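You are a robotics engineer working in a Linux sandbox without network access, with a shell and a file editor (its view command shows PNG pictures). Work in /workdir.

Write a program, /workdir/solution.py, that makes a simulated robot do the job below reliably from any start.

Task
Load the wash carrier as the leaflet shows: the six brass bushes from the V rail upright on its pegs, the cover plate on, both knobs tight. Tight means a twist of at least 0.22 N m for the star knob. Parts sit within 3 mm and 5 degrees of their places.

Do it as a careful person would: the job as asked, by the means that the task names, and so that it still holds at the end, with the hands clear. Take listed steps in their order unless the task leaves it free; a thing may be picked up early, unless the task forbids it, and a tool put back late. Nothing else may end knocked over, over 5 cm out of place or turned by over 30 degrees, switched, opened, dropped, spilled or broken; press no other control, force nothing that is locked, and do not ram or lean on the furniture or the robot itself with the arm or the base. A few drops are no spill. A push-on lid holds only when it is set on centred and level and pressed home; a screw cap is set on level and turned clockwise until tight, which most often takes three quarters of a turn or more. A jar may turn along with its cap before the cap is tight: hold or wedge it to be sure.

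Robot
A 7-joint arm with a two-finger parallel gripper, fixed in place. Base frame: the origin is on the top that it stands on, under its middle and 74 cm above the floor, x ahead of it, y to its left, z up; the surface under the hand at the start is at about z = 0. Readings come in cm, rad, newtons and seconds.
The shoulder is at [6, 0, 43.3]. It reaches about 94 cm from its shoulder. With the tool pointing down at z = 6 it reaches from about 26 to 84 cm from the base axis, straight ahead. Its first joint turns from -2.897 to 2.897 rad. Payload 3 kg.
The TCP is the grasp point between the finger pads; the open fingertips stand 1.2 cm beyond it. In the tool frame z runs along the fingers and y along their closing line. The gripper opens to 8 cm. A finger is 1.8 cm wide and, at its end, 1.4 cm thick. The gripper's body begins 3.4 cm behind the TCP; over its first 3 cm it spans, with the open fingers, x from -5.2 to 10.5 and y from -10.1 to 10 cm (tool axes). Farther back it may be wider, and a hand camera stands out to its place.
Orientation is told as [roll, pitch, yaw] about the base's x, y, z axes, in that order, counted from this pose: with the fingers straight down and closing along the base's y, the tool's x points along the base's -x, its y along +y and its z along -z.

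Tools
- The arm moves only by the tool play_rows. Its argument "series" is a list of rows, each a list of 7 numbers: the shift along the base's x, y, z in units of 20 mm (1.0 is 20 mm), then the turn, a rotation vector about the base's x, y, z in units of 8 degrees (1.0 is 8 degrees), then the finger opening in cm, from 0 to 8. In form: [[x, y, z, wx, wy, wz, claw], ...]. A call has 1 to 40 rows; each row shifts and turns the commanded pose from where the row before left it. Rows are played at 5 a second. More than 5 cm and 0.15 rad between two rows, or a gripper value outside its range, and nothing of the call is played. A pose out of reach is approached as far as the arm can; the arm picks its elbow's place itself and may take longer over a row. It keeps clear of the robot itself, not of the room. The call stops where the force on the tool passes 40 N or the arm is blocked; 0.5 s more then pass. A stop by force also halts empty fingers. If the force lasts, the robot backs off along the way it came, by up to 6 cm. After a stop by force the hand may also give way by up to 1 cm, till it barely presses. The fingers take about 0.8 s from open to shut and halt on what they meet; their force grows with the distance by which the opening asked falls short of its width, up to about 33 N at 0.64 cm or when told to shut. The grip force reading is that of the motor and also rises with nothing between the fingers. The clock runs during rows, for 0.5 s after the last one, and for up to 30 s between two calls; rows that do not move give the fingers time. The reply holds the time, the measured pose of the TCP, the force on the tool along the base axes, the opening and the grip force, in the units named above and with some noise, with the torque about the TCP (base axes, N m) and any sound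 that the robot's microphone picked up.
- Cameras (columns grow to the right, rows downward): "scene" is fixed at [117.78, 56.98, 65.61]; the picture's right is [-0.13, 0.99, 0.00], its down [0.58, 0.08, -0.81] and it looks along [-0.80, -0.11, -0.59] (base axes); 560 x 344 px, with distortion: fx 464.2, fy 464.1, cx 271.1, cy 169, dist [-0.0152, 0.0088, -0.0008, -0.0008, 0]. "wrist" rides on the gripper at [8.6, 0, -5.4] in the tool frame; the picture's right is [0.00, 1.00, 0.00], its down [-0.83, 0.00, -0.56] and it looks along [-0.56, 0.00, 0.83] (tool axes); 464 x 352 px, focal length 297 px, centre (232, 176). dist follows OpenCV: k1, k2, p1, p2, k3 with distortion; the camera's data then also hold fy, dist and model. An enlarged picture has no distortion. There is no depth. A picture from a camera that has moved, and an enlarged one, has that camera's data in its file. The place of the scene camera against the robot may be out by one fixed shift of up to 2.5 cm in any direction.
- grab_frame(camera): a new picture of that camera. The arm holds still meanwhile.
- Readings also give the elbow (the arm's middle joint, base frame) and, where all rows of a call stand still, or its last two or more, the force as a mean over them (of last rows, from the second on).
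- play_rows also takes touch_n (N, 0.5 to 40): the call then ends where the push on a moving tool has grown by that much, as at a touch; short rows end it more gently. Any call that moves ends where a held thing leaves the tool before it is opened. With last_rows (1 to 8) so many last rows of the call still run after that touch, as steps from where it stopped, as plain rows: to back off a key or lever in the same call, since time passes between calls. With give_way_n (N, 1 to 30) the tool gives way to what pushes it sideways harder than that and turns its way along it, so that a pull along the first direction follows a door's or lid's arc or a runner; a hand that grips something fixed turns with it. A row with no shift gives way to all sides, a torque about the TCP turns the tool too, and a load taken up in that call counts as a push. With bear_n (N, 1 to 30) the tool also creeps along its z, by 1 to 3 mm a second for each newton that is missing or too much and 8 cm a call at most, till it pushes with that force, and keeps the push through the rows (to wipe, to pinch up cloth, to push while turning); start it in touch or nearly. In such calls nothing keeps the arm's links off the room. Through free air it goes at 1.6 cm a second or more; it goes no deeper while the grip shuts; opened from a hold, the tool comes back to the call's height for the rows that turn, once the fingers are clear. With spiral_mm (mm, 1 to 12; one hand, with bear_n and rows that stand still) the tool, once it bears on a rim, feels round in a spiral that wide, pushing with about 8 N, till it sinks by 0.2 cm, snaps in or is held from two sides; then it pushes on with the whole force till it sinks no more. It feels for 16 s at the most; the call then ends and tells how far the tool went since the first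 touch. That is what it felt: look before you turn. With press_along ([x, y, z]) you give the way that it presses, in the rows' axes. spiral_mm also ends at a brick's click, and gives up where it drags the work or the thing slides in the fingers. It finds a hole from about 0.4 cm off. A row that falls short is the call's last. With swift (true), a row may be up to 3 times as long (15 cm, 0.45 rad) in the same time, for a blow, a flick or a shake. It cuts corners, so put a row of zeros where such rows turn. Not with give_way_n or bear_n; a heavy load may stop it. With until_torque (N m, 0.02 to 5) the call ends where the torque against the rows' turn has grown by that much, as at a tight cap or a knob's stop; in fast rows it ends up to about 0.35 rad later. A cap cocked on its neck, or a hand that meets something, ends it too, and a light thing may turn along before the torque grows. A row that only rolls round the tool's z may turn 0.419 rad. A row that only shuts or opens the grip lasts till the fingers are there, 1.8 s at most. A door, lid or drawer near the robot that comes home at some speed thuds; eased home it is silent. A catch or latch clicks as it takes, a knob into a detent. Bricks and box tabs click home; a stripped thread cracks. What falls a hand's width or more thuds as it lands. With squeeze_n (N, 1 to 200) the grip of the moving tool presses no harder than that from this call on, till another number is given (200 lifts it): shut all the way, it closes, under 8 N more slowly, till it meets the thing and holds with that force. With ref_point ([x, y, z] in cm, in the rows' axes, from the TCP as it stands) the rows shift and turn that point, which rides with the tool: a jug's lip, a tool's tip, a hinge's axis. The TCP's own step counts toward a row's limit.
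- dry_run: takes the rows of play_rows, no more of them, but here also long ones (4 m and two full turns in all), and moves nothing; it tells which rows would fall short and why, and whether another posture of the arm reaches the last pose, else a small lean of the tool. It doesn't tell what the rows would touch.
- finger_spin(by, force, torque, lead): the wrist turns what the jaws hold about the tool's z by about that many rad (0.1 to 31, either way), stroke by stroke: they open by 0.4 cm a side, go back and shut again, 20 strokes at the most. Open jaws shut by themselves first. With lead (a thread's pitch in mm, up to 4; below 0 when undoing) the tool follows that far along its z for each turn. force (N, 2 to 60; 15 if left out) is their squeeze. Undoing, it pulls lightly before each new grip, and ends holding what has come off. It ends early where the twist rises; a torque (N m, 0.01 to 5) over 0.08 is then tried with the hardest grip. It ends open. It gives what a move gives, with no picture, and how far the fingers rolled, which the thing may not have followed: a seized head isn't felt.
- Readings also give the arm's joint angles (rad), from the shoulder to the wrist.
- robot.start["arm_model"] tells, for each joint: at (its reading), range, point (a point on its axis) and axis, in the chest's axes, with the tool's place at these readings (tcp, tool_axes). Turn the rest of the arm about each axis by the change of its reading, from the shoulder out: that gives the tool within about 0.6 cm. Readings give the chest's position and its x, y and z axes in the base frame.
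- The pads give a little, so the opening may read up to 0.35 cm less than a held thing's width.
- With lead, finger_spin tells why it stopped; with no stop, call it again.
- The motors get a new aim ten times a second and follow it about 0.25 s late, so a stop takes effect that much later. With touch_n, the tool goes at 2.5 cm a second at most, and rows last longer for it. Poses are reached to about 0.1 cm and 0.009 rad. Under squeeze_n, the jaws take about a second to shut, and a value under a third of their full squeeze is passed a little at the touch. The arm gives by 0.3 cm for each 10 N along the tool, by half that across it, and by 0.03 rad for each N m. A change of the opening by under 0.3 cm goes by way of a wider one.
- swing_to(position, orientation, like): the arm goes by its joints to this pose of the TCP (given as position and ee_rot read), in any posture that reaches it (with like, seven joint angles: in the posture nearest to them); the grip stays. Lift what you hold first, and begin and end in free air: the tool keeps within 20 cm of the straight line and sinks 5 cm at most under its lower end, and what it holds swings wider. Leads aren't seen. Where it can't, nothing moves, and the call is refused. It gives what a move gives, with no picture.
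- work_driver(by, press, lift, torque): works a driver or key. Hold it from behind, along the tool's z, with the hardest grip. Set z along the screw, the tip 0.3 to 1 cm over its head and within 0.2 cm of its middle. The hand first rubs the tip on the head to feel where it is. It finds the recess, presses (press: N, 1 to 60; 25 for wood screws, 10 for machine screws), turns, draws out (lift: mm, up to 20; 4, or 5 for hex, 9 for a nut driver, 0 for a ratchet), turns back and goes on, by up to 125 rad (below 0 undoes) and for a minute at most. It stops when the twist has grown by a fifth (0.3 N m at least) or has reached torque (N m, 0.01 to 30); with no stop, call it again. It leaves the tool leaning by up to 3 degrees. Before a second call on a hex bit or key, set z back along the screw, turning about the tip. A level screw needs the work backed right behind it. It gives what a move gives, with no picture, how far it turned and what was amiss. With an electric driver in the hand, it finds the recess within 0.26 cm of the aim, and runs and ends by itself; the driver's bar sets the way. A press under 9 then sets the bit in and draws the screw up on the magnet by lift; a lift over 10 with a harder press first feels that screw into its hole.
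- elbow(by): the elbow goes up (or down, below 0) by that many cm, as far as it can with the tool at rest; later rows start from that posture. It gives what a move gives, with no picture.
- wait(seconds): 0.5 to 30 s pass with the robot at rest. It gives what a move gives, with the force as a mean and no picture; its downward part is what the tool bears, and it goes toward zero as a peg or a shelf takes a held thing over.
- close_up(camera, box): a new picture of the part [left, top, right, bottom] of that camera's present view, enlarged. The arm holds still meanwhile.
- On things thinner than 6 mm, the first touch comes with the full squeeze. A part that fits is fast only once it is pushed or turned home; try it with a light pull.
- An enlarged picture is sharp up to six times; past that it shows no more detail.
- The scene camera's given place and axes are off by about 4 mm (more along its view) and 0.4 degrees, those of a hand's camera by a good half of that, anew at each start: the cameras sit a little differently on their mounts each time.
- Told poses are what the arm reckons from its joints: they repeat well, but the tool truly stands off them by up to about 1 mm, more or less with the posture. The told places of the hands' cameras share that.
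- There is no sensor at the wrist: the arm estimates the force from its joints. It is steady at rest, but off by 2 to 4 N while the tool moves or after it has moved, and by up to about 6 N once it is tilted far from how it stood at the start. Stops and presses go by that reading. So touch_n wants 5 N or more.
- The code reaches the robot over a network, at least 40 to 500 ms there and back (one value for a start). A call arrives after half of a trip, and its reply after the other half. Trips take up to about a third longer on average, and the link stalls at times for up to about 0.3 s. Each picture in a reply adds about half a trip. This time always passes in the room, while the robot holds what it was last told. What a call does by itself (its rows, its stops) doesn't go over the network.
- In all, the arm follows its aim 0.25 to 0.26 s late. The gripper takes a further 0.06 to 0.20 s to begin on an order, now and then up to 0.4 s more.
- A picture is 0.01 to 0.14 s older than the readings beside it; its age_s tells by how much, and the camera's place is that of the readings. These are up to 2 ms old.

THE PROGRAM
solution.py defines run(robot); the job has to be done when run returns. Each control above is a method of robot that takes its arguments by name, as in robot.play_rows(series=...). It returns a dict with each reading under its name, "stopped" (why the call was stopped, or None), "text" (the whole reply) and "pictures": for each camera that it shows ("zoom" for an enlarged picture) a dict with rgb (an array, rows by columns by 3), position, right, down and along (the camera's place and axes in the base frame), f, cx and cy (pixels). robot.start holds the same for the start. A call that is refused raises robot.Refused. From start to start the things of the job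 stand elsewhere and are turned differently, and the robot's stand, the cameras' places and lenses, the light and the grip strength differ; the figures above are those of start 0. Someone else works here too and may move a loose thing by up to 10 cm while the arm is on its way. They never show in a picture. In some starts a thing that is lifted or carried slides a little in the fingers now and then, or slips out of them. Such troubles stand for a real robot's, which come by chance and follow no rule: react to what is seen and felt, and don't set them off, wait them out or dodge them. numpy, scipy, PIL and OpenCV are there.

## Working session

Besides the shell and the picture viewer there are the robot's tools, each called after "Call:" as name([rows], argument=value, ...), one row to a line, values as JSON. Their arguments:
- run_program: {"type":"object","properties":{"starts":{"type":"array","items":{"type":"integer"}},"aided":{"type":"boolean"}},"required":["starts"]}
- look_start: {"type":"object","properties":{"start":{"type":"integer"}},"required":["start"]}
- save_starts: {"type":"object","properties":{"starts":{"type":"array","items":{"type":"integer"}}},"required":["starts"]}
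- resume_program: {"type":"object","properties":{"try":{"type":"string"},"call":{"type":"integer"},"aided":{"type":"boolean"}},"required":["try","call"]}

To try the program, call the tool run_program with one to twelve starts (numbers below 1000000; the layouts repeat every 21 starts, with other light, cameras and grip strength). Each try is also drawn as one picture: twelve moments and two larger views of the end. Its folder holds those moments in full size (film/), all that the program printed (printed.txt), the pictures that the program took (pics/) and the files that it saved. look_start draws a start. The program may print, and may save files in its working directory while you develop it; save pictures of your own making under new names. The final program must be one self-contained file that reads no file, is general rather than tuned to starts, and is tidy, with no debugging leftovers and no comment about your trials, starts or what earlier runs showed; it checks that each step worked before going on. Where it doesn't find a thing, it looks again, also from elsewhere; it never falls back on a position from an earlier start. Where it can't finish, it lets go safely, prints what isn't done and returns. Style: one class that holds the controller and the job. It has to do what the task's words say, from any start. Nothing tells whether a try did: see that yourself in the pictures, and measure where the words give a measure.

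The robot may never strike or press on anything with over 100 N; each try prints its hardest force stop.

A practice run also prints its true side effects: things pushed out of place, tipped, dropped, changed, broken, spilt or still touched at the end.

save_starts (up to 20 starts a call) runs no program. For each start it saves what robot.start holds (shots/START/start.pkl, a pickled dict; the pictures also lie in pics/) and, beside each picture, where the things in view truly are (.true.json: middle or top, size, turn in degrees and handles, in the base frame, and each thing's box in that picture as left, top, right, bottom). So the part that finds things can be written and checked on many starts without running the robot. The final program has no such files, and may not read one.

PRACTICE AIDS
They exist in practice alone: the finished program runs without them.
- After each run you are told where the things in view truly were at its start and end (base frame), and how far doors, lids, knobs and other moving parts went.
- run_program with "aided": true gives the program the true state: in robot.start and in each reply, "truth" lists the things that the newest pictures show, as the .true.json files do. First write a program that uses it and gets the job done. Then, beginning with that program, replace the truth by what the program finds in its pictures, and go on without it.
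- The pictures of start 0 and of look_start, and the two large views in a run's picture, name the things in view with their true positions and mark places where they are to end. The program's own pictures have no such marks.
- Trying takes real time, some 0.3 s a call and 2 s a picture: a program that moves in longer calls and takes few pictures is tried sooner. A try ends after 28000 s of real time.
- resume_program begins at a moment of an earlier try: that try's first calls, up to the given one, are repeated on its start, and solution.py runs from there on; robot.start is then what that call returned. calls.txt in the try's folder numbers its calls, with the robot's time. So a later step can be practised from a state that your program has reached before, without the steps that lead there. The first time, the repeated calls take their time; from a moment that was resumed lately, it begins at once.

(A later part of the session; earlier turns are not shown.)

```bash
cd /workdir && cat src/40_job.py src/41_cover.py
```

```text
    # ------------------------------------------------------------------ holding things

    def take(self, name, position, up=UP, **options):
        """Shuts the fingers on a thing, which they centre and square, and checks by their gap that they hold it."""
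        self.grip(0, **options)
        self.need(abs(self.gap - WIDTH[name]) < 0.5, f'the fingers did not shut properly on the {name}')
        up = unit(self.tool[:3, :3].T @ up * (1, 0, 1))
        self.holding = name
        self.hold(pose(place(inverse(self.tool), position) * (1, 0, 1), np.c_[np.cross((0, 1, 0), up), (0, 1, 0), up]))

    def hold(self, held):
        """Notes the pose of the thing in the hand, in the tool's axes."""
        self.held, self.load = held, place(held, SURFACE[self.holding])

    def release(self, opening):
        self.holding, self.held, self.load = None, None, np.zeros((0, 3))
        self.grip(opening)

    def measure_held(self):
        """Finds where the thing now sits between the pads; tells whether it was recognised."""
        wall = (self.flank_outline, None) if abs(self.held[2, 2]) > 0.93 else (self.bore_outline, blueness)
        parts, doubt = {
            'bush': ([(self.rim_outline, shine), wall], (0.3, 0.03, 0.3, 0.01, 0.1, 0)),
            'cover': ([(self.cover_outline, blueness)], (0.3, 0.05, 0.3, 0.03, 0.1, 0.02)),
            'knob': ([(self.hole_outline, darkness), (self.star_outline, None)], (0.15, 0.03, 0.06, 0.01, 0.03, 0.2)),
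        }[self.holding]
        if self.holding == 'knob':
            view, depth, price = self.close_up(place(self.tool @ self.held, UP * KNOB_HEIGHT), 2.8), 0.08, 0.15
            turns = itertools.product(span(0.4, 0.1), np.arange(-3, 3) * 10 * DEG)
        else:
            view, depth, price = self.picture(), 0.12, 0.0
            turns = itertools.product(span(0.5, 0.05), [0.0])
        slides = spread(pose(), span(1.0, 0.1), [0], span(1.0, 0.2))
        prices = price * np.linalg.norm(slides[:, :3, 3], axis=1)
        thing, score = max((self.best_of([view], parts, self.tool @ pose(rotation=turn((0, 1, 0), pitch)) @ slides
                                         @ self.held @ flat(0, 0, yaw), depth, 20.0, prices + 2 * price * abs(pitch))
                            for pitch, yaw in turns), key=lambda found: found[1])
        thing, share = self.fit([view], parts, thing, doubt, (0.15, 0.1))
        if self.holding == 'knob':
            thing = thing @ flat(0, 0, -yaw_of(inverse(self.tool @ self.held) @ thing))
        if score > 0.4 and share > 0.3:
            self.hold(inverse(self.tool) @ thing)
        return score > 0.4 and share > 0.3

    def lower(self, target, careful, beyond=0.0):
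        """Goes down to a pose, the last cm by touch; gives how far above it the tool stopped."""
        if self.tool[2, 3] - target[2, 3] > careful + 0.5 or apart(self.tool, shifted(target, UP * careful))[1] > 0.02:
            self.need(self.move(shifted(target, UP * careful), speed=7.0), 'the way down was not free')
        self.move(shifted(target, -UP * beyond), speed=2.5, touch_n=TOUCH)
        return self.tool[2, 3] - target[2, 3]

    def set_down(self, goal, careful):
        """Lowers the thing in the hand to a pose; gives how far above it the thing stopped."""
        if self.lower(goal @ inverse(self.held), careful, 0.2) > 0.3:
            self.measure_held()
        return (self.tool @ self.held)[2, 3] - goal[2, 3]

    def press_home(self, force, search_mm):
        """Bears down on the thing in the hand, feeling round for the way in, till it sinks no more."""
        self.play([[0.0] * 6 + [self.opening]] * 2, bear_n=force, spiral_mm=search_mm, press_along=[0, 0, -1])

    def is_bare(self, view, spot, radius):
        """Whether a picture shows nothing but the mat round a spot, as far as the thing in the hand lets it."""
        points = np.vstack([ring(share * radius, 0.0, 24, spot) for share in (0.3, 0.7, 1.1)])
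        outside = self.uncovered(view, [] if self.held is None else [post(self.tool @ self.held, (0, 0), *BODY[self.holding])])
        pixels = self.project(view, points)
        seen = self.sample(outside, pixels) > 0.99
        return (self.sample(greenness(view['rgb']), pixels)[seen] < 0.06).sum() < 6

    def standing_option(self, spot, cost, heading):
        """How to stand the thing in the hand on a spot, let go, and come upright over it.

        Where the hand can't lean far enough, the thing is set on its edge, from which it settles by itself.
        """
        radius, bottom, _ = BODY[self.holding]
        short = max(0.0, np.arctan2(self.held[0, 2], -self.held[2, 2]) - 66 * DEG)
        goal = flat(*spot, heading) @ pose((-radius, 0, 0), turn((0, 1, 0), -short)) @ pose((radius, 0, -bottom))
        down, again = goal @ inverse(self.held), tool_pose((*spot, GRIP_HEIGHT[self.holding]), heading)
        return {'cost': cost, 'place': (spot, cost, heading), 'goal': goal,
                'poses': [shifted(down, UP * 9), down, down @ pose((0, 0, -0.5 - 5 * short)), again, shifted(again, UP * 9)]}

    def stand(self, spots):
        """Stands the bush or knob in the hand on one of the spots and leaves the open hand upright round it."""
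        name, radius = self.holding, BODY[self.holding][0]
        for _ in range(5):
            plans = self.plans([self.standing_option(*known) for known in self.good_places[name]], OPENING[name])
            if not plans or plans[0]['cost'] > 8:
                plans = self.plans([self.standing_option(spot, cost, heading) for spot, cost in spots
                                    for heading in np.arange(16) * np.pi / 8], OPENING[name])
            self.good_places[name] = [plan['place'] for plan in plans[:16] if name == 'bush']
            plan = self.go(plans)
            self.need(plan, f'there is no place to stand the {name}')
            spot, before = plan['place'][0], self.held
            self.measure_held()
            if not self.is_bare(self.view if name == 'bush' else self.picture(), spot, radius):
                spots = [(other, cost) for other, cost in spots if np.linalg.norm(other - spot) > 2 * radius + 2]
                self.good_places[name] = []
            elif apart(before, self.held)[1] < 6 * DEG:
                break
        plan = self.standing_option(*plan['place'])
        self.need(self.set_down(plan['goal'], 2.5) < 0.7, f'something is in the way of standing the {name}')
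        back, again = self.tool @ inverse(plan['poses'][1]) @ plan['poses'][2], plan['poses'][3]
        self.release(OPENING[name])
        (self.bushes if name == 'bush' else self.knobs).insert(0, flat(*spot, plan['place'][2], -BODY[name][1]))
        self.need(self.move(back, again), 'the hand did not come upright')

    # ------------------------------------------------------------------ the bushes

    def load_bush(self, peg):
        self.need(self.bushes, 'a bush is missing')
        if tilt_of(self.bushes[0]) > 45 * DEG:
            self.pick_lying_bush()
            self.stand(self.free_spots(BUSH_RADIUS))
        else:
            self.reach_standing_bush()
        bush = self.find_rim(self.picture(), self.bushes[0], 1.5)
        self.need(bush is not None, 'the bush does not stand where it was put')
        grasp = tool_pose(bush[:3, 3] + UP * (GRIP_HEIGHT['bush'] - BUSH_LENGTH / 2), self.heading(self.tool))
        if apart(self.tool, grasp)[0] > 0.2:
            self.move(grasp, speed=2.5, touch_n=TOUCH)
        self.take('bush', bush[:3, 3])
        self.bushes.pop(0)
        self.move(shifted(grasp, UP * 9))
        self.set_on_peg(peg)

    @staticmethod
    def heading(tool):
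        return np.arctan2(-tool[0, 1], tool[1, 1])

    def find_rim(self, view, bush, reach):
        """The pose of an upright bush within some distance of where it is expected, or None."""
        parts = [(self.rim_outline, shine)]
        bush, score = self.best_of([view], parts, spread(bush, span(reach, 0.1), span(reach, 0.1)), 0.2)
        return self.fit([view], parts, bush, (0.5, 0.5, 0, 0, 0, 0), (0.2, 0.15))[0] if score > 0.45 else None

    def pick_lying_bush(self):
        """Grips the next bush from one end, leaning along it, so that it can be turned upright."""
        options = []
        for bush in self.bushes[0] @ np.array([pose(), pose(rotation=turn((0, 1, 0), np.pi))]):
            axis = bush[:3, 2]
            for lean, roll in itertools.product((30, 26, 22, 18), (0, -7, 7, -14, 14)):
                grasp = tool_pose(bush[:3, 3] + axis + UP * (0.15 + abs(roll) * 0.01), np.arctan2(-axis[1], -axis[0]),
                                  lean * DEG, roll * DEG) @ pose((0, 0, -0.3))
                options.append({'cost': (30 - lean) * 0.12 + abs(roll) * 0.1, 'bush': bush,
                                'poses': [shifted(grasp, UP * 9), grasp]})
        self.open_to(8.0)
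        plan = self.go(self.plans(options, 8.0, ('bush',)))
        self.need(plan, 'the next bush is out of reach')
        view, parts = self.picture(), [(self.rim_outline, None), (self.flank_outline, goldness)]
        bush, score = self.best_of([view], parts, spread(plan['bush'], span(0.5, 0.1), [0], span(1.5, 0.1)), 0.15)
        self.need(score > 0.45, 'the next bush is not where it was')
        bush, _ = self.fit([view], parts, bush, (0.3, 0.05, 1, 0, 0, 0), (0.2, 0.15))
        shift = (bush[:3, 3] - plan['bush'][:3, 3]) * (1, 1, 0)
        above, grasp = (shifted(one, shift) for one in plan['poses'])
        self.need(self.lower(grasp, 3.5) < 0.4, 'the fingers met something beside the bush')
        self.take('bush', plan['bush'][:3, 3] + shift, bush[:3, 2])
        self.bushes.pop(0)
        self.move(above, speed=7.0)

    def reach_standing_bush(self):
        """Lowers the open hand round the next bush, which stands upright."""
        top = self.bushes[0][:3, 3] + UP * (GRIP_HEIGHT['bush'] - BUSH_LENGTH / 2)
        self.open_to(OPENING['bush'])
        plan = self.go(self.plans([{'cost': 0, 'poses': [tool_pose(top + UP * 8, heading), tool_pose(top, heading)]}
                                   for heading in np.arange(16) * np.pi / 8], self.opening, ('bush',)))
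        self.need(plan, 'a standing bush is out of reach')
        bush = self.find_rim(self.picture(), self.bushes[0], 1.5)
        self.need(bush is not None, 'the standing bush is not where it was')
        grasp, self.bushes[0] = shifted(plan['poses'][1], bush[:3, 3] - self.bushes[0][:3, 3]), bush
        self.need(self.lower(grasp, 3.5) < 0.4, 'the fingers met something beside the bush')

    def set_on_peg(self, peg):
        """Lowers the upright bush in the hand onto a peg and checks that it sits there."""
        def tool_at(heading):
            return self.seat(peg) @ flat(0, 0, heading) @ inverse(self.held)

        plan = self.go(self.plans([{'cost': cost, 'heading': heading, 'poses': [shifted(tool_at(heading), UP * rise), tool_at(heading)]}
                                   for heading in np.arange(8) * np.pi / 4 for rise, cost in ((11, 0), (8.5, 1))],
                                  6.6, ('pegs',)))
        self.need(plan, 'the next peg is out of reach')
        self.measure_held()
        self.need(self.fit_carrier([self.view], hidden_by=[post(self.tool @ self.held, (0, 0), *BODY['bush'])]),
                  'the carrier is not where it was')
        too_high = self.set_down(self.seat(peg) @ flat(0, 0, plan['heading']), 3.8)
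        if too_high > 1.3:
            self.move(shifted(self.tool, UP * 7))
        self.need(too_high <= 1.3, 'the bush does not go onto its peg')
        self.release(6.6)
        self.move(shifted(self.tool, UP * 8))
        self.need(self.find_rim(self.picture(), self.seat(peg), 0.3) is not None, 'the bush does not sit on its peg')
        self.filled.append(peg)

    def open_to(self, opening):
        if abs(self.opening - opening) > 0.05:
            self.grip(opening)

    # ------------------------------------------------------------------ the cover

    def put_cover_on(self):
        for _ in range(4):
            self.locate_cover()
            plans = self.plans(self.cover_options(), OPENING['cover'], ('handle',))
            if plans:
                break
            self.drag_cover()
        self.need(plans, 'the cover is out of reach')
        if self.cover[2, 3] < COVER_SEAT - 1.0:
            self.check_bushes(self.heading(plans[0]['poses'][-1]))
        self.fetch_cover(plans)
        self.seat_cover()

    def locate_cover(self):
        """Corrects the cover's pose from close by."""
        outward = np.arctan2(*(self.cover[:2, 3] - self.shoulder[:2])[::-1])
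        view = self.look_from(place(self.cover, (0, 0, COVER_THICKNESS)), 33, outward + np.pi + span(np.pi, np.pi / 4)[1:],
                              np.array([10, 25, 40]) * DEG)
        self.need(view, 'the cover can not be looked at')
        cover, share = self.fit_cover([view], self.cover, self.cover[2, 3] > 0.5)
        self.need(share > 0.55, 'the cover is not where it was')
        self.cover = cover

    @staticmethod
    def handle_grasps(rolls=(0,)):
        """Tool poses on the cover's handle, in the cover's axes, each with a cost."""
        return [(tool_pose((0, 0, HANDLE_MIDDLE + 0.012 * abs(roll)), side, lean * DEG, roll * DEG) @ pose((0, 0, -0.3)),
                 0.02 * abs(lean) + 0.08 * abs(roll))
                for side in (0, np.pi) for lean in (0, 12, -12, 24, -24, -34) for roll in rolls]

    def cover_options(self):
        """Ways to grip the cover and to carry it, level, onto the studs."""
        options = []
        for (grasp, cost), side in itertools.product(self.handle_grasps(), (0, np.pi)):
            start, end = self.cover @ grasp, self.carrier @ flat(0, 0, side, COVER_SEAT) @ grasp
            options.append({'cost': cost + 0.2 * apart(start, end)[1], 'grasp': grasp,
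                            'poses': [shifted(start, UP * 6), start, shifted(start, UP * (COVER_SEAT + 6 - self.cover[2, 3])),
                                      shifted(end, UP * 6), end]})
        return [option for option in options if self.stretch(option['poses'][1]) < LONGEST_STRETCH]

    def nearer_place(self):
        """The pose to which the cover can be slid so that the arm can lift it level."""
        inward = unit((self.shoulder - self.cover[:3, 3]) * (1, 1, 0))
        places = spread(self.cover, span(10, 1), span(10, 1), [0], [0], [0], span(0.45, 0.15))
        shifts = places[:, :3, 3] - self.cover[:3, 3]
        places = places[shifts @ inward > 0.5 * np.linalg.norm(shifts, axis=1)]
        stretch = np.min([self.stretch(places @ grasp) for grasp, cost in self.handle_grasps() if cost < 0.6], 0)
        costs = (3 * np.maximum(stretch - LONGEST_STRETCH + 1.2, 0)
                 + np.array([apart(self.cover, one) for one in places]) @ (0.1, 1.5))
        solids = self.solids(('table', 'plate', 'handle'))
        ways = np.array([[between(self.cover, one, share) for share in (0.3, 0.65, 1)] for one in places])
        room = self.room(ways.reshape(-1, 4, 4), SURFACE['cover'], solids).reshape(-1, 3).min(1)
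        costs += 1.5 * np.maximum(1.5 - room, 0) + 99 * (room < 0.4)
        self.need(costs.min() < 99, 'there is no room to slide the cover nearer')
        return places[costs.argmin()]

    def reach_handle(self, plans):
        """Lowers the open fingers round the cover's handle by one of the plans; gives that plan."""
        self.open_to(OPENING['cover'])
        plan = self.go(plans)
        self.need(plan, 'the cover is out of reach')
        cover, share = self.fit_cover([self.picture()], self.cover, self.cover[2, 3] > 0.5, (0.5, 0.3, 0.2))
        self.need(share > 0.5, 'the cover is not where it was')
        self.cover = cover
        self.need(self.lower(cover @ plan['grasp'], 2.5) < 0.4, 'the fingers met something beside the handle')
        return plan

    def drag_cover(self):
        """Slides the cover nearer, with the hand rolled outward for reach and a grip too light to tip it."""
        nearer = self.nearer_place()
        for share in (1.0, 0.5, 0.25):
            goal = between(self.cover, nearer, share)
            plans = self.plans([{'cost': cost, 'grasp': grasp,
                                 'poses': [shifted(self.cover @ grasp, UP * 6), self.cover @ grasp, goal @ grasp]}
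                                for grasp, cost in self.handle_grasps(range(-30, 31, 6))], OPENING['cover'], ('handle',))
            if plans:
                break
        plan = self.reach_handle(plans)
        self.grip(0, squeeze_n=12)
        self.move(goal @ plan['grasp'], speed=2.5, spin=0.15, touch_n=25)
        self.cover = level(self.tool @ inverse(plan['grasp']))
        self.grip(OPENING['cover'], squeeze_n=200)
        self.move(shifted(self.tool, UP * 7))

    def check_bushes(self, heading):
        """Looks from above, with the hand at a heading, where exactly the carrier is and whether it is fully loaded."""
        view = self.look_from(place(self.carrier, (0, 0, CARRIER_TOP)), 31, heading + np.array([0, 1, -1, 2]) * np.pi / 2, cost=2.0)
        self.need(view and self.fit_carrier([view]), 'the carrier is not where it was')
        self.filled = [peg for peg in self.filled if self.find_rim(view, self.seat(peg), 0.3) is not None]
        self.need(len(self.filled) == len(PEGS), 'not all bushes sit on their pegs')

    def fetch_cover(self, plans):
        """Brings the cover over the studs."""
        plan = self.reach_handle(plans)
        self.take('cover', self.cover[:3, 3], self.cover[:3, 2])
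        self.move(shifted(self.tool, UP * 2), speed=3.0)
        self.need(self.move(*plan['poses'][2:4], speed=9.0), 'the cover could not be carried over the studs')

    def seat_cover(self):
        """Lowers the cover over the studs onto the bushes, lets go and checks how it lies."""
        for twist in np.array([0, 0.6, -0.6, 0]) * DEG:
            self.measure_held()
            side = np.pi * (abs(wrap(yaw_of(self.tool @ self.held) - yaw_of(self.carrier))) > np.pi / 2)
            seat = self.carrier @ flat(0, 0, side + twist, COVER_SEAT)
            self.set_down(seat, 3.0)
            self.press_home(12, 3)
            self.measure_held()
            if self.is_seated(self.tool @ self.held):
                self.release(OPENING['cover'])
                self.cover = seat
                self.move(shifted(self.tool, UP * 8))
                self.check_cover()
                return
            self.move(shifted(self.tool, UP * (COVER_SEAT + 6 - (self.tool @ self.held)[2, 3])), speed=4.0)
        raise RuntimeError('the cover does not go over the studs')

    @staticmethod
    def is_seated(cover):
        """Whether both ends of the cover are at the height of the bushes."""
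        return np.abs(place(cover, np.c_[STUDS, (0, 0)])[:, 2] - COVER_SEAT).max() < 0.6

    def check_cover(self):
        """Looks from above whether the cover lies on the bushes, and corrects the carrier's place by it."""
        self.cover_on = False
        view = self.look_from(self.cover[:3, 3], 31, self.heading(self.tool) + np.arange(4) * np.pi / 2, cost=1.0)
        self.need(view, 'the cover can not be looked at')
        cover, share = self.fit_cover([view], self.cover, True)
        self.need(share > 0.6 and self.is_seated(cover), 'the cover does not lie on the bushes')
        self.cover, self.cover_on = cover, True
        self.carrier = flat(*cover[:2, 3], yaw_of(self.carrier) + wrap(yaw_of(cover) - yaw_of(self.carrier), np.pi))
```

```bash
cd /workdir && cat src/42_knob.py src/49_work.py src/90_run.py src/dev_tail.py dev_main.py dev.sh build.sh
```

```text
    # ------------------------------------------------------------------ the knobs

    def put_knob_on(self, stud):
        self.need(self.knobs, 'a knob is missing')
        self.locate_knob()
        self.pick_knob()
        if tilt_of(self.tool @ pose(rotation=TOOL_DOWN)) > 5 * DEG:
            self.stand(self.free_spots(KNOB_RADIUS))
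            self.close_on_knob(tool_pose((0, 0, GRIP_HEIGHT['knob']), self.heading(self.tool)),
                               shifted(self.tool, UP * 9))
        self.start_knob(stud)

    def park_knobs(self):
        """Moves each knob that the loaded carrier would hem in to a free spot, out of the cover's way."""
        self.parking_tries -= 1
        loaded = copy.copy(self)
        loaded.filled, loaded.bushes, loaded.cover = range(len(PEGS)), [], shifted(self.carrier, UP * COVER_SEAT)
        inward = unit((self.shoulder - self.cover[:3, 3]) * (1, 1, 0))
        cover_way = [block(shifted(self.cover, inward * way), (*np.negative(COVER_HALF), 0), (*COVER_HALF, 1))
                     for way in (0, 8)]
        for _ in range(len(self.knobs)):
            loaded.knobs = self.knobs
            now, later = (min([plan['cost'] for plan in state.knob_plans()], default=99) for state in (self, loaded))
            if later > max(now + 0.5, 5.5):
                self.locate_knob()
                self.pick_knob()
                self.stand([(spot, cost + 0.5 * max(0, 7 - distance_to(cover_way, np.array([[*spot, 0]]))[0]))
                            for spot, cost in self.free_spots(KNOB_RADIUS + 1.5)])
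                self.move(shifted(self.tool, UP * 9))
            self.knobs.append(self.knobs.pop(0))
        self.parking_tries = 0

    def recognise_knob(self, view, knob, reach):
        """The pose of an upright knob within some distance of where it is expected, or None."""
        parts = [(self.hole_outline, darkness), (self.star_outline, None)]
        steps = span(reach, 0.12)
        knob, score = self.best_of([view], parts, spread(knob, steps, steps, [0], [0], [0], np.arange(-3, 3) * 10 * DEG), 0.15, 40.0)
        return self.fit([view], parts, knob, (0.3, 0.3, 0, 0, 0, 0.2), (0.2, 0.1))[0] if score > 0.55 else None

    def knob_plans(self):
        """Ways to grip the next knob, best upright and across its flats."""
        options = []
        for side, lean in itertools.product(np.arange(24) * 15 * DEG, (0, 15, -15, 28, -30, -42)):
            grasp = tool_pose((0, 0, GRIP_HEIGHT['knob'] - 0.5), side, lean * DEG) @ pose((0, 0, -0.5))
            near = shifted(self.knobs[0] @ grasp @ pose((0, 0, -2.5)), UP * 1.5)
            cost = 0.03 * abs(lean) + 1.5 * (lean != 0) + 1.5 * abs(wrap(side, np.pi / 3))
            options += [{'cost': cost, 'poses': [shifted(near, way * 9), near, self.knobs[0] @ grasp]}
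                        for way in ([UP, -near[:3, 2]] if lean else [UP])]
        return self.plans(options, OPENING['knob'], ('knob', 'table'))

    def locate_knob(self):
        """Checks the next knob from close by, if need be from a second place, and corrects its pose."""
        top = place(self.knobs[0], (0, 0, KNOB_HEIGHT))
        for distance in (24, 34):
            if self.look_from(top, distance, slants=np.array([0, 15, 30, 42]) * DEG):
                knob = self.recognise_knob(self.close_up(top, 4.5), self.knobs[0], 2.0)
                if knob is not None:
                    self.knobs[0] = knob
                    return
        self.false_knobs.append(self.knobs.pop(0)[:3, 3])
        raise RuntimeError('what looked like a knob is none, or has been moved')

    def pick_knob(self):
        """Lifts the next knob."""
        self.open_to(OPENING['knob'])
        plan = self.go(self.knob_plans(), 12)
        self.need(plan, 'the next knob is out of reach')
        above, near, grasp = plan['poses']
        self.need(self.move(near, speed=6.0, touch_n=20), 'the way down to the knob was not free')
        self.close_on_knob(shifted(grasp, -self.knobs[0][:3, 3]), near, above)

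    def close_on_knob(self, grasp, *way_out):
        """Grips the knob below the hand, with the grasp given from its foot, and leaves by some poses."""
        knob = self.recognise_knob(self.close_up(place(self.knobs[0], (0, 0, KNOB_HEIGHT)), 3.4), self.knobs[0], 1.0)
        if knob is not None and self.move(shifted(grasp, knob[:3, 3]), speed=2.5, touch_n=TOUCH):
            self.take('knob', knob[:3, 3])
            self.knobs.pop(0)
        self.move(*way_out, speed=6.0)
        self.need(self.holding, 'the knob could not be gripped')

    def start_knob(self, stud):
        """Sets the upright knob in the hand on a stud, presses it onto the start of the thread and lets go."""
        tips = [self.carrier @ flat(*STUDS[stud], heading, STUD_TOP) for heading in np.arange(16) * np.pi / 8]
        plan = self.go(self.plans([{'cost': 0, 'tip': tip, 'poses': [shifted(tip, UP * rise) @ inverse(self.held) for rise in (4, 0)]}
                                   for tip in tips], WIDTH['knob'] + 1))
        self.need(plan, 'the stud is out of reach')
        for _ in range(3):
            self.measure_held()
            tip = self.find_stud(plan['tip'])
            self.lower(shifted(tip, -UP) @ inverse(self.held), 2.0)
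            self.press_home(8, 4)
            if (self.tool @ self.held)[2, 3] < STUD_TOP - 0.45:
                self.tips[stud] = inverse(self.carrier) @ tip
                self.release(OPENING['knob'])
                self.knobs_on.append(stud)
                self.move(shifted(self.tool, UP * 4))
                return
            self.move(plan['poses'][0])
        raise RuntimeError('the knob does not go onto its stud')

    def find_stud(self, tip):
        """The pose of a stud's tip, near where it is expected."""
        view, parts = self.close_up(tip[:3, 3], 2.5), [(self.stud_outline, redness)]
        tip, score = self.best_of([view], parts, spread(tip, span(0.6, 0.05), span(0.6, 0.05)), 0.08)
        self.need(score > 0.6, 'the stud is not where it was')
        return self.fit([view], parts, tip, (0.2, 0.2, 0, 0, 0, 0), (0.1, 0.06))[0]

    def look_at_knob(self, stud):
        """The pose of the knob on a stud, seen from where the stud's tip was seen."""
        tip = self.carrier @ self.tips[stud]
        above = tool_pose(tip[:3, 3] + UP * (4 + GRIP_HEIGHT['knob']), yaw_of(tip))
        self.open_to(OPENING['knob'])
        self.need(self.go(self.plans([{'cost': 0, 'poses': [above, shifted(above, -UP * 4)]}], self.opening, ('studs',))),
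                  'the stud is out of reach')
        knob, parts = level(tip, KNOB_SEAT + 0.3), [(self.hole_outline, darkness), (self.star_outline, None)]
        view = self.close_up(place(knob, UP * KNOB_HEIGHT), 3.0)
        knob, score = self.best_of([view], parts, spread(knob, [0], span(0.3, 0.06), span(0.9, 0.06), [0], [0],
                                                         np.arange(-6, 6) * 5 * DEG), 0.1, 30.0)
        self.need(score > 0.5, 'the knob does not show on its stud')
        return self.fit([view], parts, knob, (0, 0.2, 0.5, 0, 0, 0.2), (0.15, 0.08))[0]

    def spin(self, knob, angle, force):
        """Lowers the hand round a knob on its stud, turns it clockwise and lifts the hand."""
        self.need(self.lower(tool_pose(place(knob, UP * GRIP_HEIGHT['knob']), self.heading(self.tool)), 3.5) < 0.4,
                  'the fingers met something beside the knob')
        self.note(self.robot.finger_spin(by=float(angle), force=force, torque=TWIST, lead=THREAD_PITCH * 10))
        self.grip(OPENING['knob'])
        self.move(shifted(self.tool, UP * 4))

    def run_down(self, stud):
        """Spins a knob down to just above the cover: tightened on its own it would tip the cover over the bushes."""
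        for _ in range(7):
            knob = self.look_at_knob(stud)
            way = knob[2, 3] - KNOB_SEAT - 0.08
            if way < 0.04:
                return
            self.spin(knob, min(2 * np.pi * way / THREAD_PITCH, 14), 15)
        raise RuntimeError('the knob does not take its thread')

    def tighten(self, stud):
        """Turns a knob with the hardest grip till it gives no more.

        Each try asks for an odd number of half points of the star, so that a knob that follows looks turned.
        """
        knob = self.look_at_knob(stud)
        for _ in range(8):
            self.spin(knob, 9 * np.pi / 6, 60)
            before, knob = knob, self.look_at_knob(stud)
            if abs(wrap(yaw_of(knob) - yaw_of(before), np.pi / 3)) < 6 * DEG and knob[2, 3] < KNOB_SEAT + 0.15:
                return
        raise RuntimeError('the knob does not get tight')

    def tighten_knobs(self):
        """Runs both knobs down, tightens them in turn, tries each once more, and checks the cover."""
        for stud in self.knobs_on:
            self.run_down(stud)
        for stud in self.knobs_on[::-1] * 2:
            self.tighten(stud)
        self.check_cover()
        self.tight = True

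    # ------------------------------------------------------------------ the job

    def work(self):
        """Does the job; after a setback it lets go, looks afresh and goes on from what it sees."""
        setbacks = collections.Counter()
        while max(setbacks.values(), default=0) < 5:
            try:
                self.survey()
                while not self.tight:
                    self.next_step()
                print('Done: the bushes stand on their pegs, the cover is on and both knobs are tight.')
                return
            except (RuntimeError, self.robot.Refused) as setback:
                print(f'Setback: {setback}.')
                setbacks[self.still_to_do()] += 1
                self.let_go()
        print(f'Not done: {self.still_to_do()}.')

    def next_step(self):
        pegs = [peg for peg in range(len(PEGS)) if peg not in self.filled]
        studs = [stud for stud in range(len(STUDS)) if stud not in self.knobs_on]
        if self.parking_tries:
            self.park_knobs()
        elif pegs:
            self.load_bush(pegs[0])
        elif not self.cover_on:
            self.put_cover_on()
        elif studs:
            self.put_knob_on(studs[0])
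        else:
            self.tighten_knobs()

    def still_to_do(self):
        return (f'{len(PEGS) - len(self.filled)} bushes to load, {"" if self.cover_on else "the cover to put on, "}'
                f'{len(STUDS) - len(self.knobs_on)} knobs to put on, the knobs to tighten')

    def let_go(self):
        """Puts down what is in the hand, on a free place or else straight below, and lifts the open hand clear."""
        for way in (self.put_back, self.put_down_here):
            with contextlib.suppress(RuntimeError, self.robot.Refused):
                if self.holding:
                    way()
        with contextlib.suppress(self.robot.Refused):
            self.holding = None
            self.release(min(max(self.opening, self.gap + 1.5), 8.0))
            self.move(shifted(self.tool, UP * np.clip(30 - self.tool[2, 3], 0, 10)), speed=6.0, touch_n=20)

    def put_back(self):
        if self.holding != 'cover':
            self.move(shifted(self.tool, UP * np.clip(20 - self.tool[2, 3], 0, 8)), speed=6.0, touch_n=20)
            self.stand(self.free_spots(BODY[self.holding][0]))
            return
        down = level(self.cover, self.cover[2, 3]) @ inverse(self.held)
        rise = COVER_SEAT + 6 - (self.tool @ self.held)[2, 3]
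        self.need(self.move(shifted(self.tool, UP * rise), shifted(down, UP * (COVER_SEAT + 6 - self.cover[2, 3])),
                            speed=8.0), 'the cover could not be carried back')
        self.put_down_here()

    def put_down_here(self):
        self.move(shifted(self.tool, -UP * (place(self.tool, self.load)[:, 2].min() + 0.2)), speed=2.5, touch_n=TOUCH)
        self.release(OPENING[self.holding])


def run(robot):
    CarrierLoader(robot).work()


import os, pickle, sys, time, traceback
np.set_printoptions(precision=2, suppress=True, linewidth=200)


class Proxy:
    def __init__(self, robot, calls):
        self.r, self.calls, self.start, self.Refused, self.truth = robot, calls, robot.start, robot.Refused, robot.start.get('truth')
        self.log = open('log.txt', 'a', buffering=1)

    def __getattr__(self, name):
        def call(**k):
            self.calls += 1
            f = sys._getframe(1); names = []
            while f and len(names) < 9:
                names.append(f.f_code.co_name); f = f.f_back
            self.who = [n for n in names if n not in ('play', 'move', 'picture', 'go', 'swing', 'as_view', '<lambda>', 'run', 'work', 'attempt', 'do_job')][:2]
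            try:
                r = getattr(self.r, name)(**k)
            except self.Refused as e:
                print(self.calls, name, 'REFUSED', e, file=self.log); raise
            if name in ('grab_frame', 'close_up'):
                self.truth = r.get('truth')
            elif name == 'dry_run':
                if 'fall short' in r['text']: print(self.calls, 'dry', r['text'][:200], file=self.log)
            else:
                opt = {a: b for a, b in k.items() if a not in ('series', 'position', 'orientation', 'like')}
                print(self.calls, '%.0fs' % r['time'], name[:5], '<'.join(self.who), opt or '', 'p', r['position'], 'r', np.array(r['ee_rot']) / DEG, 'f', r['wrist_force'], 'gap', r['finger_gap'], r['grip_force'], r['stopped'] or '',
                      *[l for l in r['text'].split('\n') if l.split(':')[0] not in r and not l.startswith(('joint', 'chest', 'elbow', 'ee_', 'pos')) and l.strip() and len(l) < 400 and 'truth' not in l], file=self.log)
            return r
        return call


class Dev(CarrierLoader):
    def pr(self, *a):
        print('   ', *a, file=self.robot.log)

    def as_view(self, picture):
        v = super().as_view(picture)
        R = self.robot
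        with open('log.pkl', 'ab') as f:
            pickle.dump((f"{R.calls} {'<'.join(getattr(R, 'who', []) if 'who' in R.__dict__ else [])}",
                         {**v, 'rgb': picture['rgb'], 'open': v['open'].astype(bool), 'tool': self.tool, 'state': self.state(False)}, R.truth), f)
        return v

    def state(self, full=True):
        skip = ('robot', 'reply', 'view', 'tool', 'joints', 'gap', 'force', 'stopped') + (() if full else ('mat', 'hand_body'))
        return pickle.loads(pickle.dumps({k: v for k, v in self.__dict__.items() if k not in skip}))

    def mark(self, name):
        pickle.dump(self.state(), open(f'state_{self.robot.calls}.pkl', 'wb'))
        print(f'== {self.robot.calls} {name}', file=self.robot.log)

    def true(self, word, near):
        T = [t for t in self.robot.truth or [] if word in t['name']]
        if T:
            t = min(T, key=lambda t: np.linalg.norm(t['centre'] - near)); return 'true', t['centre'], t['yaw'], t.get('tilt')
        return ()

    def measure_held(self):
        before = self.held
        ok = super().measure_held(); w = self.tool @ self.held
        self.pr('held', self.holding, ok, 'moved', self.held[:3, 3] - before[:3, 3], '%.1f' % (apart(before, self.held)[1] / DEG), 'at', w[:3, 3], '%.1f tilt %.1f' % (yaw_of(w) / DEG, tilt_of(w) / DEG), *self.true(self.holding, w[:3, 3]))
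        return ok

    def look_at_knob(self, stud):
        k = super().look_at_knob(stud)
        self.pr('knob on stud', stud, k[:3, 3], 'gap %.2f' % (k[2, 3] - KNOB_SEAT), *self.true('knob', k[:3, 3]), 'cover', *self.true('cover', k[:3, 3]))
        return k

    def best_of(self, views, parts, *a, **k):
        r = super().best_of(views, parts, *a, **k)
        if sys._getframe(1).f_code.co_name != '<genexpr>': self.pr('best', sys._getframe(1).f_code.co_name, '%.2f' % r[1])
        return r

    def fit(self, views, parts, frame, *a, **k):
        r = super().fit(views, parts, frame, *a, **k)
        self.pr('fit', sys._getframe(1).f_code.co_name, '%.2f' % r[1], r[0][:3, 3], '%.2f' % (yaw_of(r[0]) / DEG), 'by', r[0][:3, 3] - frame[:3, 3])
        return r

    def plans(self, options, *a, **k):
        t = time.process_time(); r = super().plans(options, *a, **k)
        self.pr('plans', sys._getframe(1).f_code.co_name, len(options), len(r), '%.1fs' % (time.process_time() - t), *(['cost %.1f room %.1f' % (r[0]['cost'], r[0]['room']), r[0]['posture']] if r else []))
        return r

    def need(self, condition, setback):
        if not condition: self.pr('SETBACK', setback)
        CarrierLoader.need(condition, setback)


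for _name in ('survey', 'calibrate', 'load_bush', 'put_cover_on', 'fetch_cover', 'seat_cover', 'put_knob_on', 'start_knob', 'run_down', 'tighten', 'let_go', 'park_knobs', 'tighten_knobs'):
    def _wrap(name):
        def method(self, *a, **k):
            self.mark(f'{name} {a if all(isinstance(x, int) for x in a) else ""}')
            return getattr(CarrierLoader, name)(self, *a, **k)
        return method
    if hasattr(CarrierLoader, _name): setattr(Dev, _name, _wrap(_name))


def run(robot):
    proxy = Proxy(robot, 0)
    resumed = robot.start['time'] > 0
    if resumed:
        proxy.start = {**robot.start, 'pictures': robot.grab_frame(camera='wrist')['pictures']}
    m = Dev(proxy)
    if resumed:
        best = None
        for line in open('/workdir/resume.txt'):
            name, n = line.split(); f = f'/workdir/runs/{name}/state_{n}.pkl'
            s = pickle.load(open(f, 'rb'))
            if np.allclose(s['model_angles'], m.model_angles, atol=1e-3) and np.allclose(s['camera_on_tool'], m.camera_on_tool, atol=0.08): best = f, s, int(n)
        print('state', best[0]); m.__dict__.update({k: v for k, v in best[1].items() if k not in m.__dict__ or type(v) == type(m.__dict__[k]) or m.__dict__[k] is None or v is None}); proxy.calls = best[2] + 1
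    try:
        exec(open('/workdir/dev_main.py').read(), {**globals(), 'm': m, 'resumed': resumed})
    except Exception:
        traceback.print_exc(file=sys.stdout, limit=-3)
m.work()
cd /workdir; sh build.sh src/00_head.py src/10_arm.py src/20_vision.py src/30_find.py src/4*.py src/dev_tail.py
cd /workdir; cat "$@" > solution.py; python -c "import solution"
```

```bash
cd /workdir && cat off.py lg.py tmp/show.py tmp/st.py tmp/d.py tmp/p.py tmp/r.py; ls runs | tail -20; ls shots; ls tmp
```

```text
import sys; sys.path.insert(0,'/workdir')
import solution as S, fake, numpy as np, lg, cv2, time
from solution import *
np.set_printoptions(precision=2,suppress=True,linewidth=200)
def fresh(i):
    f=fake.Fake(i%21 if i%21<20 else 0,S); m=S.CarrierLoader(f); f.m=m; return m
def old(v,m):
    return {'rgb':v['rgb']*m.gain,'told':v['told'],'focal':float(np.ravel(v['focal'])[0]),'centre':v['centre'],'open':v['open'].astype(np.float32),'tool':v.get('tool')}
def xyw(f): return None if f is None else np.array([*f[:3,3],yaw_of(f)/DEG])
def draw(m,v,parts,frame,im=None,col=(255,0,0)):
    im=np.clip(v['rgb'],0,255).astype(np.uint8).copy() if im is None else im
    for o in parts:
        e=o(place(inverse(frame),m.eye(v)[:3,3]))
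        for p in m.project(v,place(frame,e[:,:3])): cv2.circle(im,tuple(np.clip(p*8,-9999,99999).round().astype(int)),7,col,-1,cv2.LINE_AA,3)
    return im
def top(m,spots=()):
    im=np.zeros((*CHART.shape[:2],3),np.uint8); im[m.mat]=(40,120,60)
    im[distance_to(m.solids(('table','clutter')),CHART+UP*0.3)<0]=(200,200,200)
    if m.clutter: im[distance_to(m.clutter,CHART+UP*0.3)<0]=(200,80,0)
    for k in m.knobs: im[np.linalg.norm(CHART-k[:3,3],axis=2)<2]=(255,0,255)
    for k in m.bushes: im[np.linalg.norm((CHART-k[:3,3])[...,:2],axis=2)<2]=(255,200,0)
    for s,c in spots: im[np.linalg.norm(CHART[...,:2]-s,axis=2)<0.8]=(0,255,255)
    return im
def views(run):
    return lg.load(run)
def restore(run,entry):
    n,v,T=entry; m=fresh(int(run.split('start')[1])); m.__dict__.update(v['state']); m.tool=v['tool']
    v={**v,'rgb':v['rgb']*m.gain,'open':v['open'].astype(np.float32)}; m.view=v
    return m,v
import pickle,numpy as np,cv2
def load(run):
    out=[]
    with open(f'/workdir/runs/{run}/log.pkl','rb') as f:
        while True:
            try: n,v,T=pickle.load(f)
            except EOFError: return out
            v['rgb']=v['rgb'].astype(np.float32); out.append((n,v,T))
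def save(f,ims,cols=2,scale=1):
    ims=[cv2.resize(np.clip(i,0,255).astype(np.uint8),None,fx=scale,fy=scale,interpolation=cv2.INTER_AREA if scale<1 else cv2.INTER_CUBIC) for i in ims]
    ims=[np.dstack([i]*3) if i.ndim==2 else i for i in ims]
    h=max(i.shape[0] for i in ims);w=max(i.shape[1] for i in ims)
    M=np.zeros((h*((len(ims)+cols-1)//cols),w*min(cols,len(ims)),3),np.uint8)
    for k,i in enumerate(ims): M[(k//cols)*h:(k//cols)*h+i.shape[0],(k%cols)*w:(k%cols)*w+i.shape[1]]=i
    cv2.imwrite(f,M[...,::-1])
import sys; sys.path.insert(0,'/workdir')
from off import *
run=sys.argv[1]; L=views(run); sel=sys.argv[2:]
if not sel: print([(i,e[0]) for i,e in enumerate(L)]); sys.exit()
ims=[]
for k in sel:
    e=L[int(k)]; im=np.clip(e[1]['rgb']*e[1]['state']['gain'],0,255).astype(np.uint8).copy(); cv2.putText(im,e[0][:40],(3,14),0,0.45,(255,255,0),1); ims.append(im)
lg.save('tmp/s.png',ims,2 if len(ims)<=4 else 3,1.3 if len(ims)<=4 else 1)
import sys; sys.path.insert(0,'/workdir')
from off import *
import pickle
def state(run,n):
    m=fresh(int(run.split('start')[1])); m.__dict__.update(pickle.load(open(f'runs/{run}/state_{n}.pkl','rb'))); return m
if __name__=='__main__':
  ims=[]
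  for run,n in (('025_start23',253),('025_start26',245),('025_start24',248)):
    m=state(run,n)
    if m.held is None: m.holding='knob'; m.hold(inverse(tool_pose((0,0,1.6),0,-42*DEG)@pose((0,0,-0.5)))); m.knobs.pop(0)
    m.joints=np.array([0,0.3,0,2.5,0,0.6,0])
    spots=m.free_spots(KNOB_RADIUS); print(run,[(s.round().tolist(),round(float(c),1)) for s,c in spots])
    O=[m.standing_option(s,c,h) for s,c in spots for h in np.arange(16)*np.pi/8]
    S=m.solids()
    tip=m.room([o['poses'][1] for o in O],m.fingers(5.6),S); body=m.room([o['poses'][1] for o in O],m.hand_body,S)
    print(' tip',np.percentile(tip,[10,50,90]),'body',np.percentile(body,[10,50,90]), m.held[:3,3])
    P=m.plans(O,5.6); print(len(P))
    ims.append(cv2.resize(top(m,spots)[60:320,40:400],None,fx=1.3,fy=1.3,interpolation=0))
  lg.save('tmp/s.png',ims,3,1)
import sys; sys.path.insert(0,'.')
from off import *
import lay
def setup(i):
    m=fresh(i); T=lay.things(i); g=lambda n:[t for t in T if t['name']==n]
    bs=np.array([t['centre'] for t in g('brass bush')]); c=g('wash carrier')[0]
    d=bs[-1]-bs[0]; y=np.round(np.arctan2(d[1],d[0])/(np.pi/4))*np.pi/4
    ax=np.array([np.cos(y),np.sin(y),0]); far=bs[np.argmax(np.linalg.norm(bs[:,:2]-(6,0),axis=1))]; ax*=np.sign(ax[:2]@(far[:2]-(6,0)))
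    mid=far-ax*19
    m.rail=flat(*mid[:2],y)
    if place(inverse(m.rail),c['centre'])[1]>0: m.rail=m.rail@flat(0,0,np.pi)
    m.carrier=flat(*c['centre'][:2],yaw_of(m.rail)+wrap(c['yaw']*DEG-yaw_of(m.rail),np.pi))
    cv=g('blue cover plate'); m.cover=flat(*cv[0]['centre'][:2],cv[0]['yaw']*DEG) if cv else None
    lf=g('leaflet'); m.leaflet=flat(*lf[0]['centre'][:2],yaw_of(m.rail)+wrap(lf[0]['yaw']*DEG-yaw_of(m.rail),np.pi))@pose((0,-9.65,0)) if lf else None
    m.knobs=[flat(*k['centre'][:2],k['yaw']*DEG) for k in g('star knob')]; m.filled=list(range(6)); m.clutter=[]
    return m
def grasps(m,cover,leans,rolls,rise=3,offs=(0,)):
    o=[]
    for side in (0,np.pi):
        for l in leans:
            for r in rolls:
              for off in offs:
                G=tool_pose(place(cover,(off,0,HANDLE_MIDDLE)),yaw_of(cover)+side,l*DEG,r*DEG)
                o.append({'cost':abs(l)*0.02+abs(r)*0.1,'poses':[shifted(G,UP*rise),G],'d':(side>0,l,r,off)})
    return o
if __name__=='__main__':
  for i in range(20):
    m=setup(i)
    if m.cover is None: print(i,'no cover'); continue
    o=m.cover[:3,3]-m.shoulder; r=np.hypot(*o[:2]); rel=abs(wrap(yaw_of(m.cover)-np.arctan2(o[1],o[0]),np.pi))/DEG
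    a=m.plans(grasps(m,m.cover,(0,12,-12,24,-24,-34),(0,)),5,('handle',))
    b=m.plans(grasps(m,m.cover,(0,12,-12,24,-24,-34),(0,6,-6,12,-12,18,-18,24,-24,30,-30)),5,('handle',))
    pts=place(m.cover,shell((-15.5,-7.3,0.3),(15.5,7.3,0.3)))
    S_=m.solids(('table','plate','handle')); inward=-unit(o*(1,1,0))
    room=[d for d in np.arange(0,15,0.5) if distance_to(S_,pts+inward*d).min()<0.3]
    print(i,'r %.1f rel %.0f'%(r,rel),'room',room[:1],'| flat',[(p['d'],round(p['cost'],1),round(p['posture'][3],2)) for p in a[:1]],'| rolled',[(p['d'],round(p['cost'],1),round(p['posture'][3],2),round(float(p['room']),1)) for p in b[:2]])
import sys; sys.path.insert(0,'.'); sys.path.insert(0,'tmp')
from d import *
for i in range(20):
    m=setup(i); m.opening=5.6
    if m.cover is None: m.cover=m.carrier
    s=''
    for j in range(len(m.knobs)):
      for phase in (0,1):
        l=copy.copy(m)
        if phase: l.cover=m.carrier@pose((0,0,COVER_SEAT))
        else: l.filled=[]; l.bushes=[lying(*place(m.rail,(u,0,0))[:2],yaw_of(m.rail),RAIL_AXIS_HEIGHT) for u in (np.arange(6)-2.5)*7.6]
        l.joints=np.array([np.arctan2(m.knobs[0][1,3],m.knobs[0][0,3]-6),0.2,0,2.3,0,0.6,0.5])
        t=time.time(); P=l.knob_plans()
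        s+=' | %d %s'%(len(P),[(round(float(p['cost']),1),round(tilt_of(p['poses'][-1]@pose(rotation=TOOL_DOWN))/DEG),round(float(p['room']),1),round(float(p['posture'][4]),1)) for p in P[:1]])
      s+='  ||'
      m.knobs.append(m.knobs.pop(0))
    st=place(m.carrier,np.c_[STUDS,(0,0)])
    S=m.solids(('table','carrier','loaded','studs','plate','handle','rail'))
    rooms=[m.room([tool_pose(p+UP*10.8,h) for h in np.arange(24)*np.pi/12],m.hand_body,S).min() for p in st]
    print(i,s,np.array(rooms))
import sys; sys.path.insert(0,'/workdir')
from off import *
import glob
for run in ['025_start%d'%s for s in (21,23,24,26,28,33,37,39)]:
    L=views(run); out={}
    late=[e for e in L if e[1]['state']['calibrated']][0][1]['state']
    for e in L:
        kind=e[0].split()[-1]
        if not any(k in kind for k in ('calibrate','check_bushes','survey')): continue
        m,v=restore(run,e); m.carrier=late['carrier']; m.mount=late['mount']
        T=e[2] or []
        if m.cover_on: continue
        for peg in range(6):
            seat=m.seat(peg); rim=place(seat,ring(2.4,3.35))
            if m.in_sight(v,rim).mean()<0.9: continue
            full=any('bush' in t['name'] and np.linalg.norm(t['centre']-seat[:3,3])<1 for t in T)
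            sc=m.best_of([v],[(m.rim_outline,shine)],spread(seat,span(0.3,0.1),span(0.3,0.1)),0.2)[1]
            out.setdefault((kind.split('<')[-1],full),[]).append(sc)
    print(run,{k:(len(x),round(float(min(x)),2),round(float(max(x)),2)) for k,x in out.items()})
017_start1
018_start1
019_start1
020_start1
021_start1
022_start1
023_start1
024_start1
025_start21
025_start23
025_start24
025_start26
025_start28
025_start30
025_start32
025_start33
025_start37
025_start38
025_start39
025_start40
0
1
10
11
12
13
14
15
16
17
18
19
2
3
4
5
6
7
8
9
a.py
b.py
c.py
col.py
d.py
e.py
f.py
g.py
h.py
k.py
lay.png
m.png
m0.png
m1.png
m15.png
m19.png
m2.png
p.py
r.py
s.png
s1.png
scene0.png
scene1.png
show.py
st.py
sw.py
t.py
t2.py
t3.py
wrist0.png
wrist1.png
```

View /workdir/start0/pics/000_scene.png

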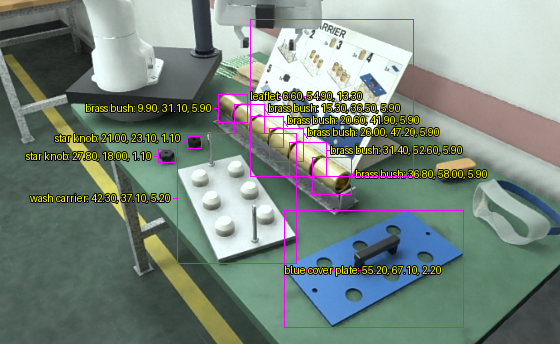

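```bash
cd /workdir && cat fake.py lay.py; ls runs/025_start24 runs/025_start24/film; ls shots/0 shots/0/pics
```

```text
import numpy as np,json,pickle,sys
from scipy.spatial.transform import Rotation as Rot
class Fake:
    class Refused(Exception): pass
    def __init__(s,i,S):
        s.S=S; s.start=pickle.load(open(f'shots/{i}/start.pkl','rb')); s.start['truth']=json.load(open(f'shots/{i}/pics/000_scene.true.json'))['things']
        s.r={k:v for k,v in s.start.items() if k not in('arm_model',)}; s.m=None
    def set(s,q):
        T=s.m.chain(np.array([q]))[0][0]; s.r=dict(s.r); s.r['joint angles']=list(q); s.r['position']=T[:3,3].round(2).tolist(); s.r['ee_rot']=Rot.from_matrix(T[:3,:3]@s.S.TOOL_DOWN).as_euler('xyz').round(4).tolist(); return s.r
    def swing_to(s,position,orientation,like): s.nsw=getattr(s,'nsw',0)+1; return s.set(like)
    def play_rows(s,series,**k):
        q=np.array(s.r['joint angles']); T=s.m.chain(q[None])[0][0]
        for r in series:
            T=s.S.pose(T[:3,3]+2*np.array(r[:3]),Rot.from_rotvec(np.radians(8*np.array(r[3:6]))).as_matrix()@T[:3,:3])
            q=s.m.solve(T[None],q[None],5,relax=False)[0][0]
        return s.set(q)
    def dry_run(s,series): return {'text':'ok'}
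    def grab_frame(s,camera): return s.r
import json,numpy as np,cv2,glob
def things(i):
    T=[]
    for cam in('scene','wrist'):
        for t in json.load(open(f'shots/{i}/pics/000_{cam}.true.json'))['things']:
            if not any(u['name']==t['name'] and np.allclose(u['centre'],t['centre']) for u in T): T.append(t)
    return T
if __name__=='__main__':
    s=2.6; ims=[]
    for i in range(20):
        im=np.full((int(150*s),int(150*s),3),255,np.uint8); T=things(i)
        bs=np.array([t['centre'] for t in T if t['name']=='brass bush']); 
        P=lambda p:(np.array([(p[0]+45)*s,(cy+75-p[1])*s])).round().astype(int)
        c=bs.mean(0); cy=c[1]*0.5
        d=bs[-1]-bs[0]; y=np.arctan2(d[1],d[0]); 
        lf=[t for t in T if t['name']=='leaflet']
        if lf: y=np.radians(lf[0]['yaw'])
        def rect(c,y,u0,u1,v0,v1,col):
            R=np.array([[np.cos(y),-np.sin(y)],[np.sin(y),np.cos(y)]])
            cv2.polylines(im,[np.array([P(np.array(c[:2])+R@q) for q in((u0,v0),(u1,v0),(u1,v1),(u0,v1))])],True,col,1)
        rect(c,y,-60,60,-32,43,(0,160,0)); rect(c,y,-24.2,24.2,-4,4,(90,90,90)); rect((0,0),0,-22,15,-13.3,23,(0,0,0))
        cv2.circle(im,tuple(P((6,0))),int(78*s),(200,200,200)); cv2.circle(im,tuple(P((6,0))),int(20*s),(200,200,200))
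        for t in T:
            col={'wash carrier':(255,0,255),'brass bush':(0,160,220),'blue cover plate':(255,0,0),'star knob':(0,0,255),'leaflet':(120,120,120)}.get(t['name'],(0,200,200))
            a,b=t['size'][:2]
            rect(t['centre'],np.radians(t['yaw']),-a/2,a/2,-b/2,b/2,col)
        cv2.putText(im,f"{i} k{sum(t['name']=='star knob' for t in T)} b{len(bs)}",(3,14),0,0.5,(0,0,0)); ims.append(im)
    M=np.vstack([np.hstack(ims[r*5:r*5+5]) for r in range(4)]); cv2.imwrite('tmp/lay.png',M)
runs/025_start24:
calls.txt
film
film.png
log.pkl
log.txt
pics
printed.txt
solution.py
state_0.pkl
state_125.pkl
state_15.pkl
state_153.pkl
state_181.pkl
state_210.pkl
state_214.pkl
state_223.pkl
state_232.pkl
state_248.pkl
state_253.pkl
state_258.pkl
state_269.pkl
state_270.pkl
state_272.pkl
state_277.pkl
state_288.pkl
state_298.pkl
state_308.pkl
state_310.pkl
state_315.pkl
state_326.pkl
state_335.pkl
state_36.pkl
state_363.pkl
state_390.pkl
state_417.pkl
state_437.pkl
state_448.pkl
state_65.pkl
state_7.pkl
state_95.pkl

runs/025_start24/film:
00_0s.png
01_59s.png
02_88s.png
03_139s.png
04_193s.png
05_243s.png
06_338s.png
07_419s.png
08_593s.png
09_896s.png
10_1019s.png
11_1178s.png
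shots/0:
pics
start.pkl

shots/0/pics:
000_scene.json
000_scene.png
000_scene.true.json
000_wrist.json
000_wrist.png
000_wrist.true.json
```

```bash
cd /workdir && awk '/== 248 put_knob_on/{f=1} f' runs/025_start24/log.txt | cut -c1-230 | head -120
```

```text
(no output)
```

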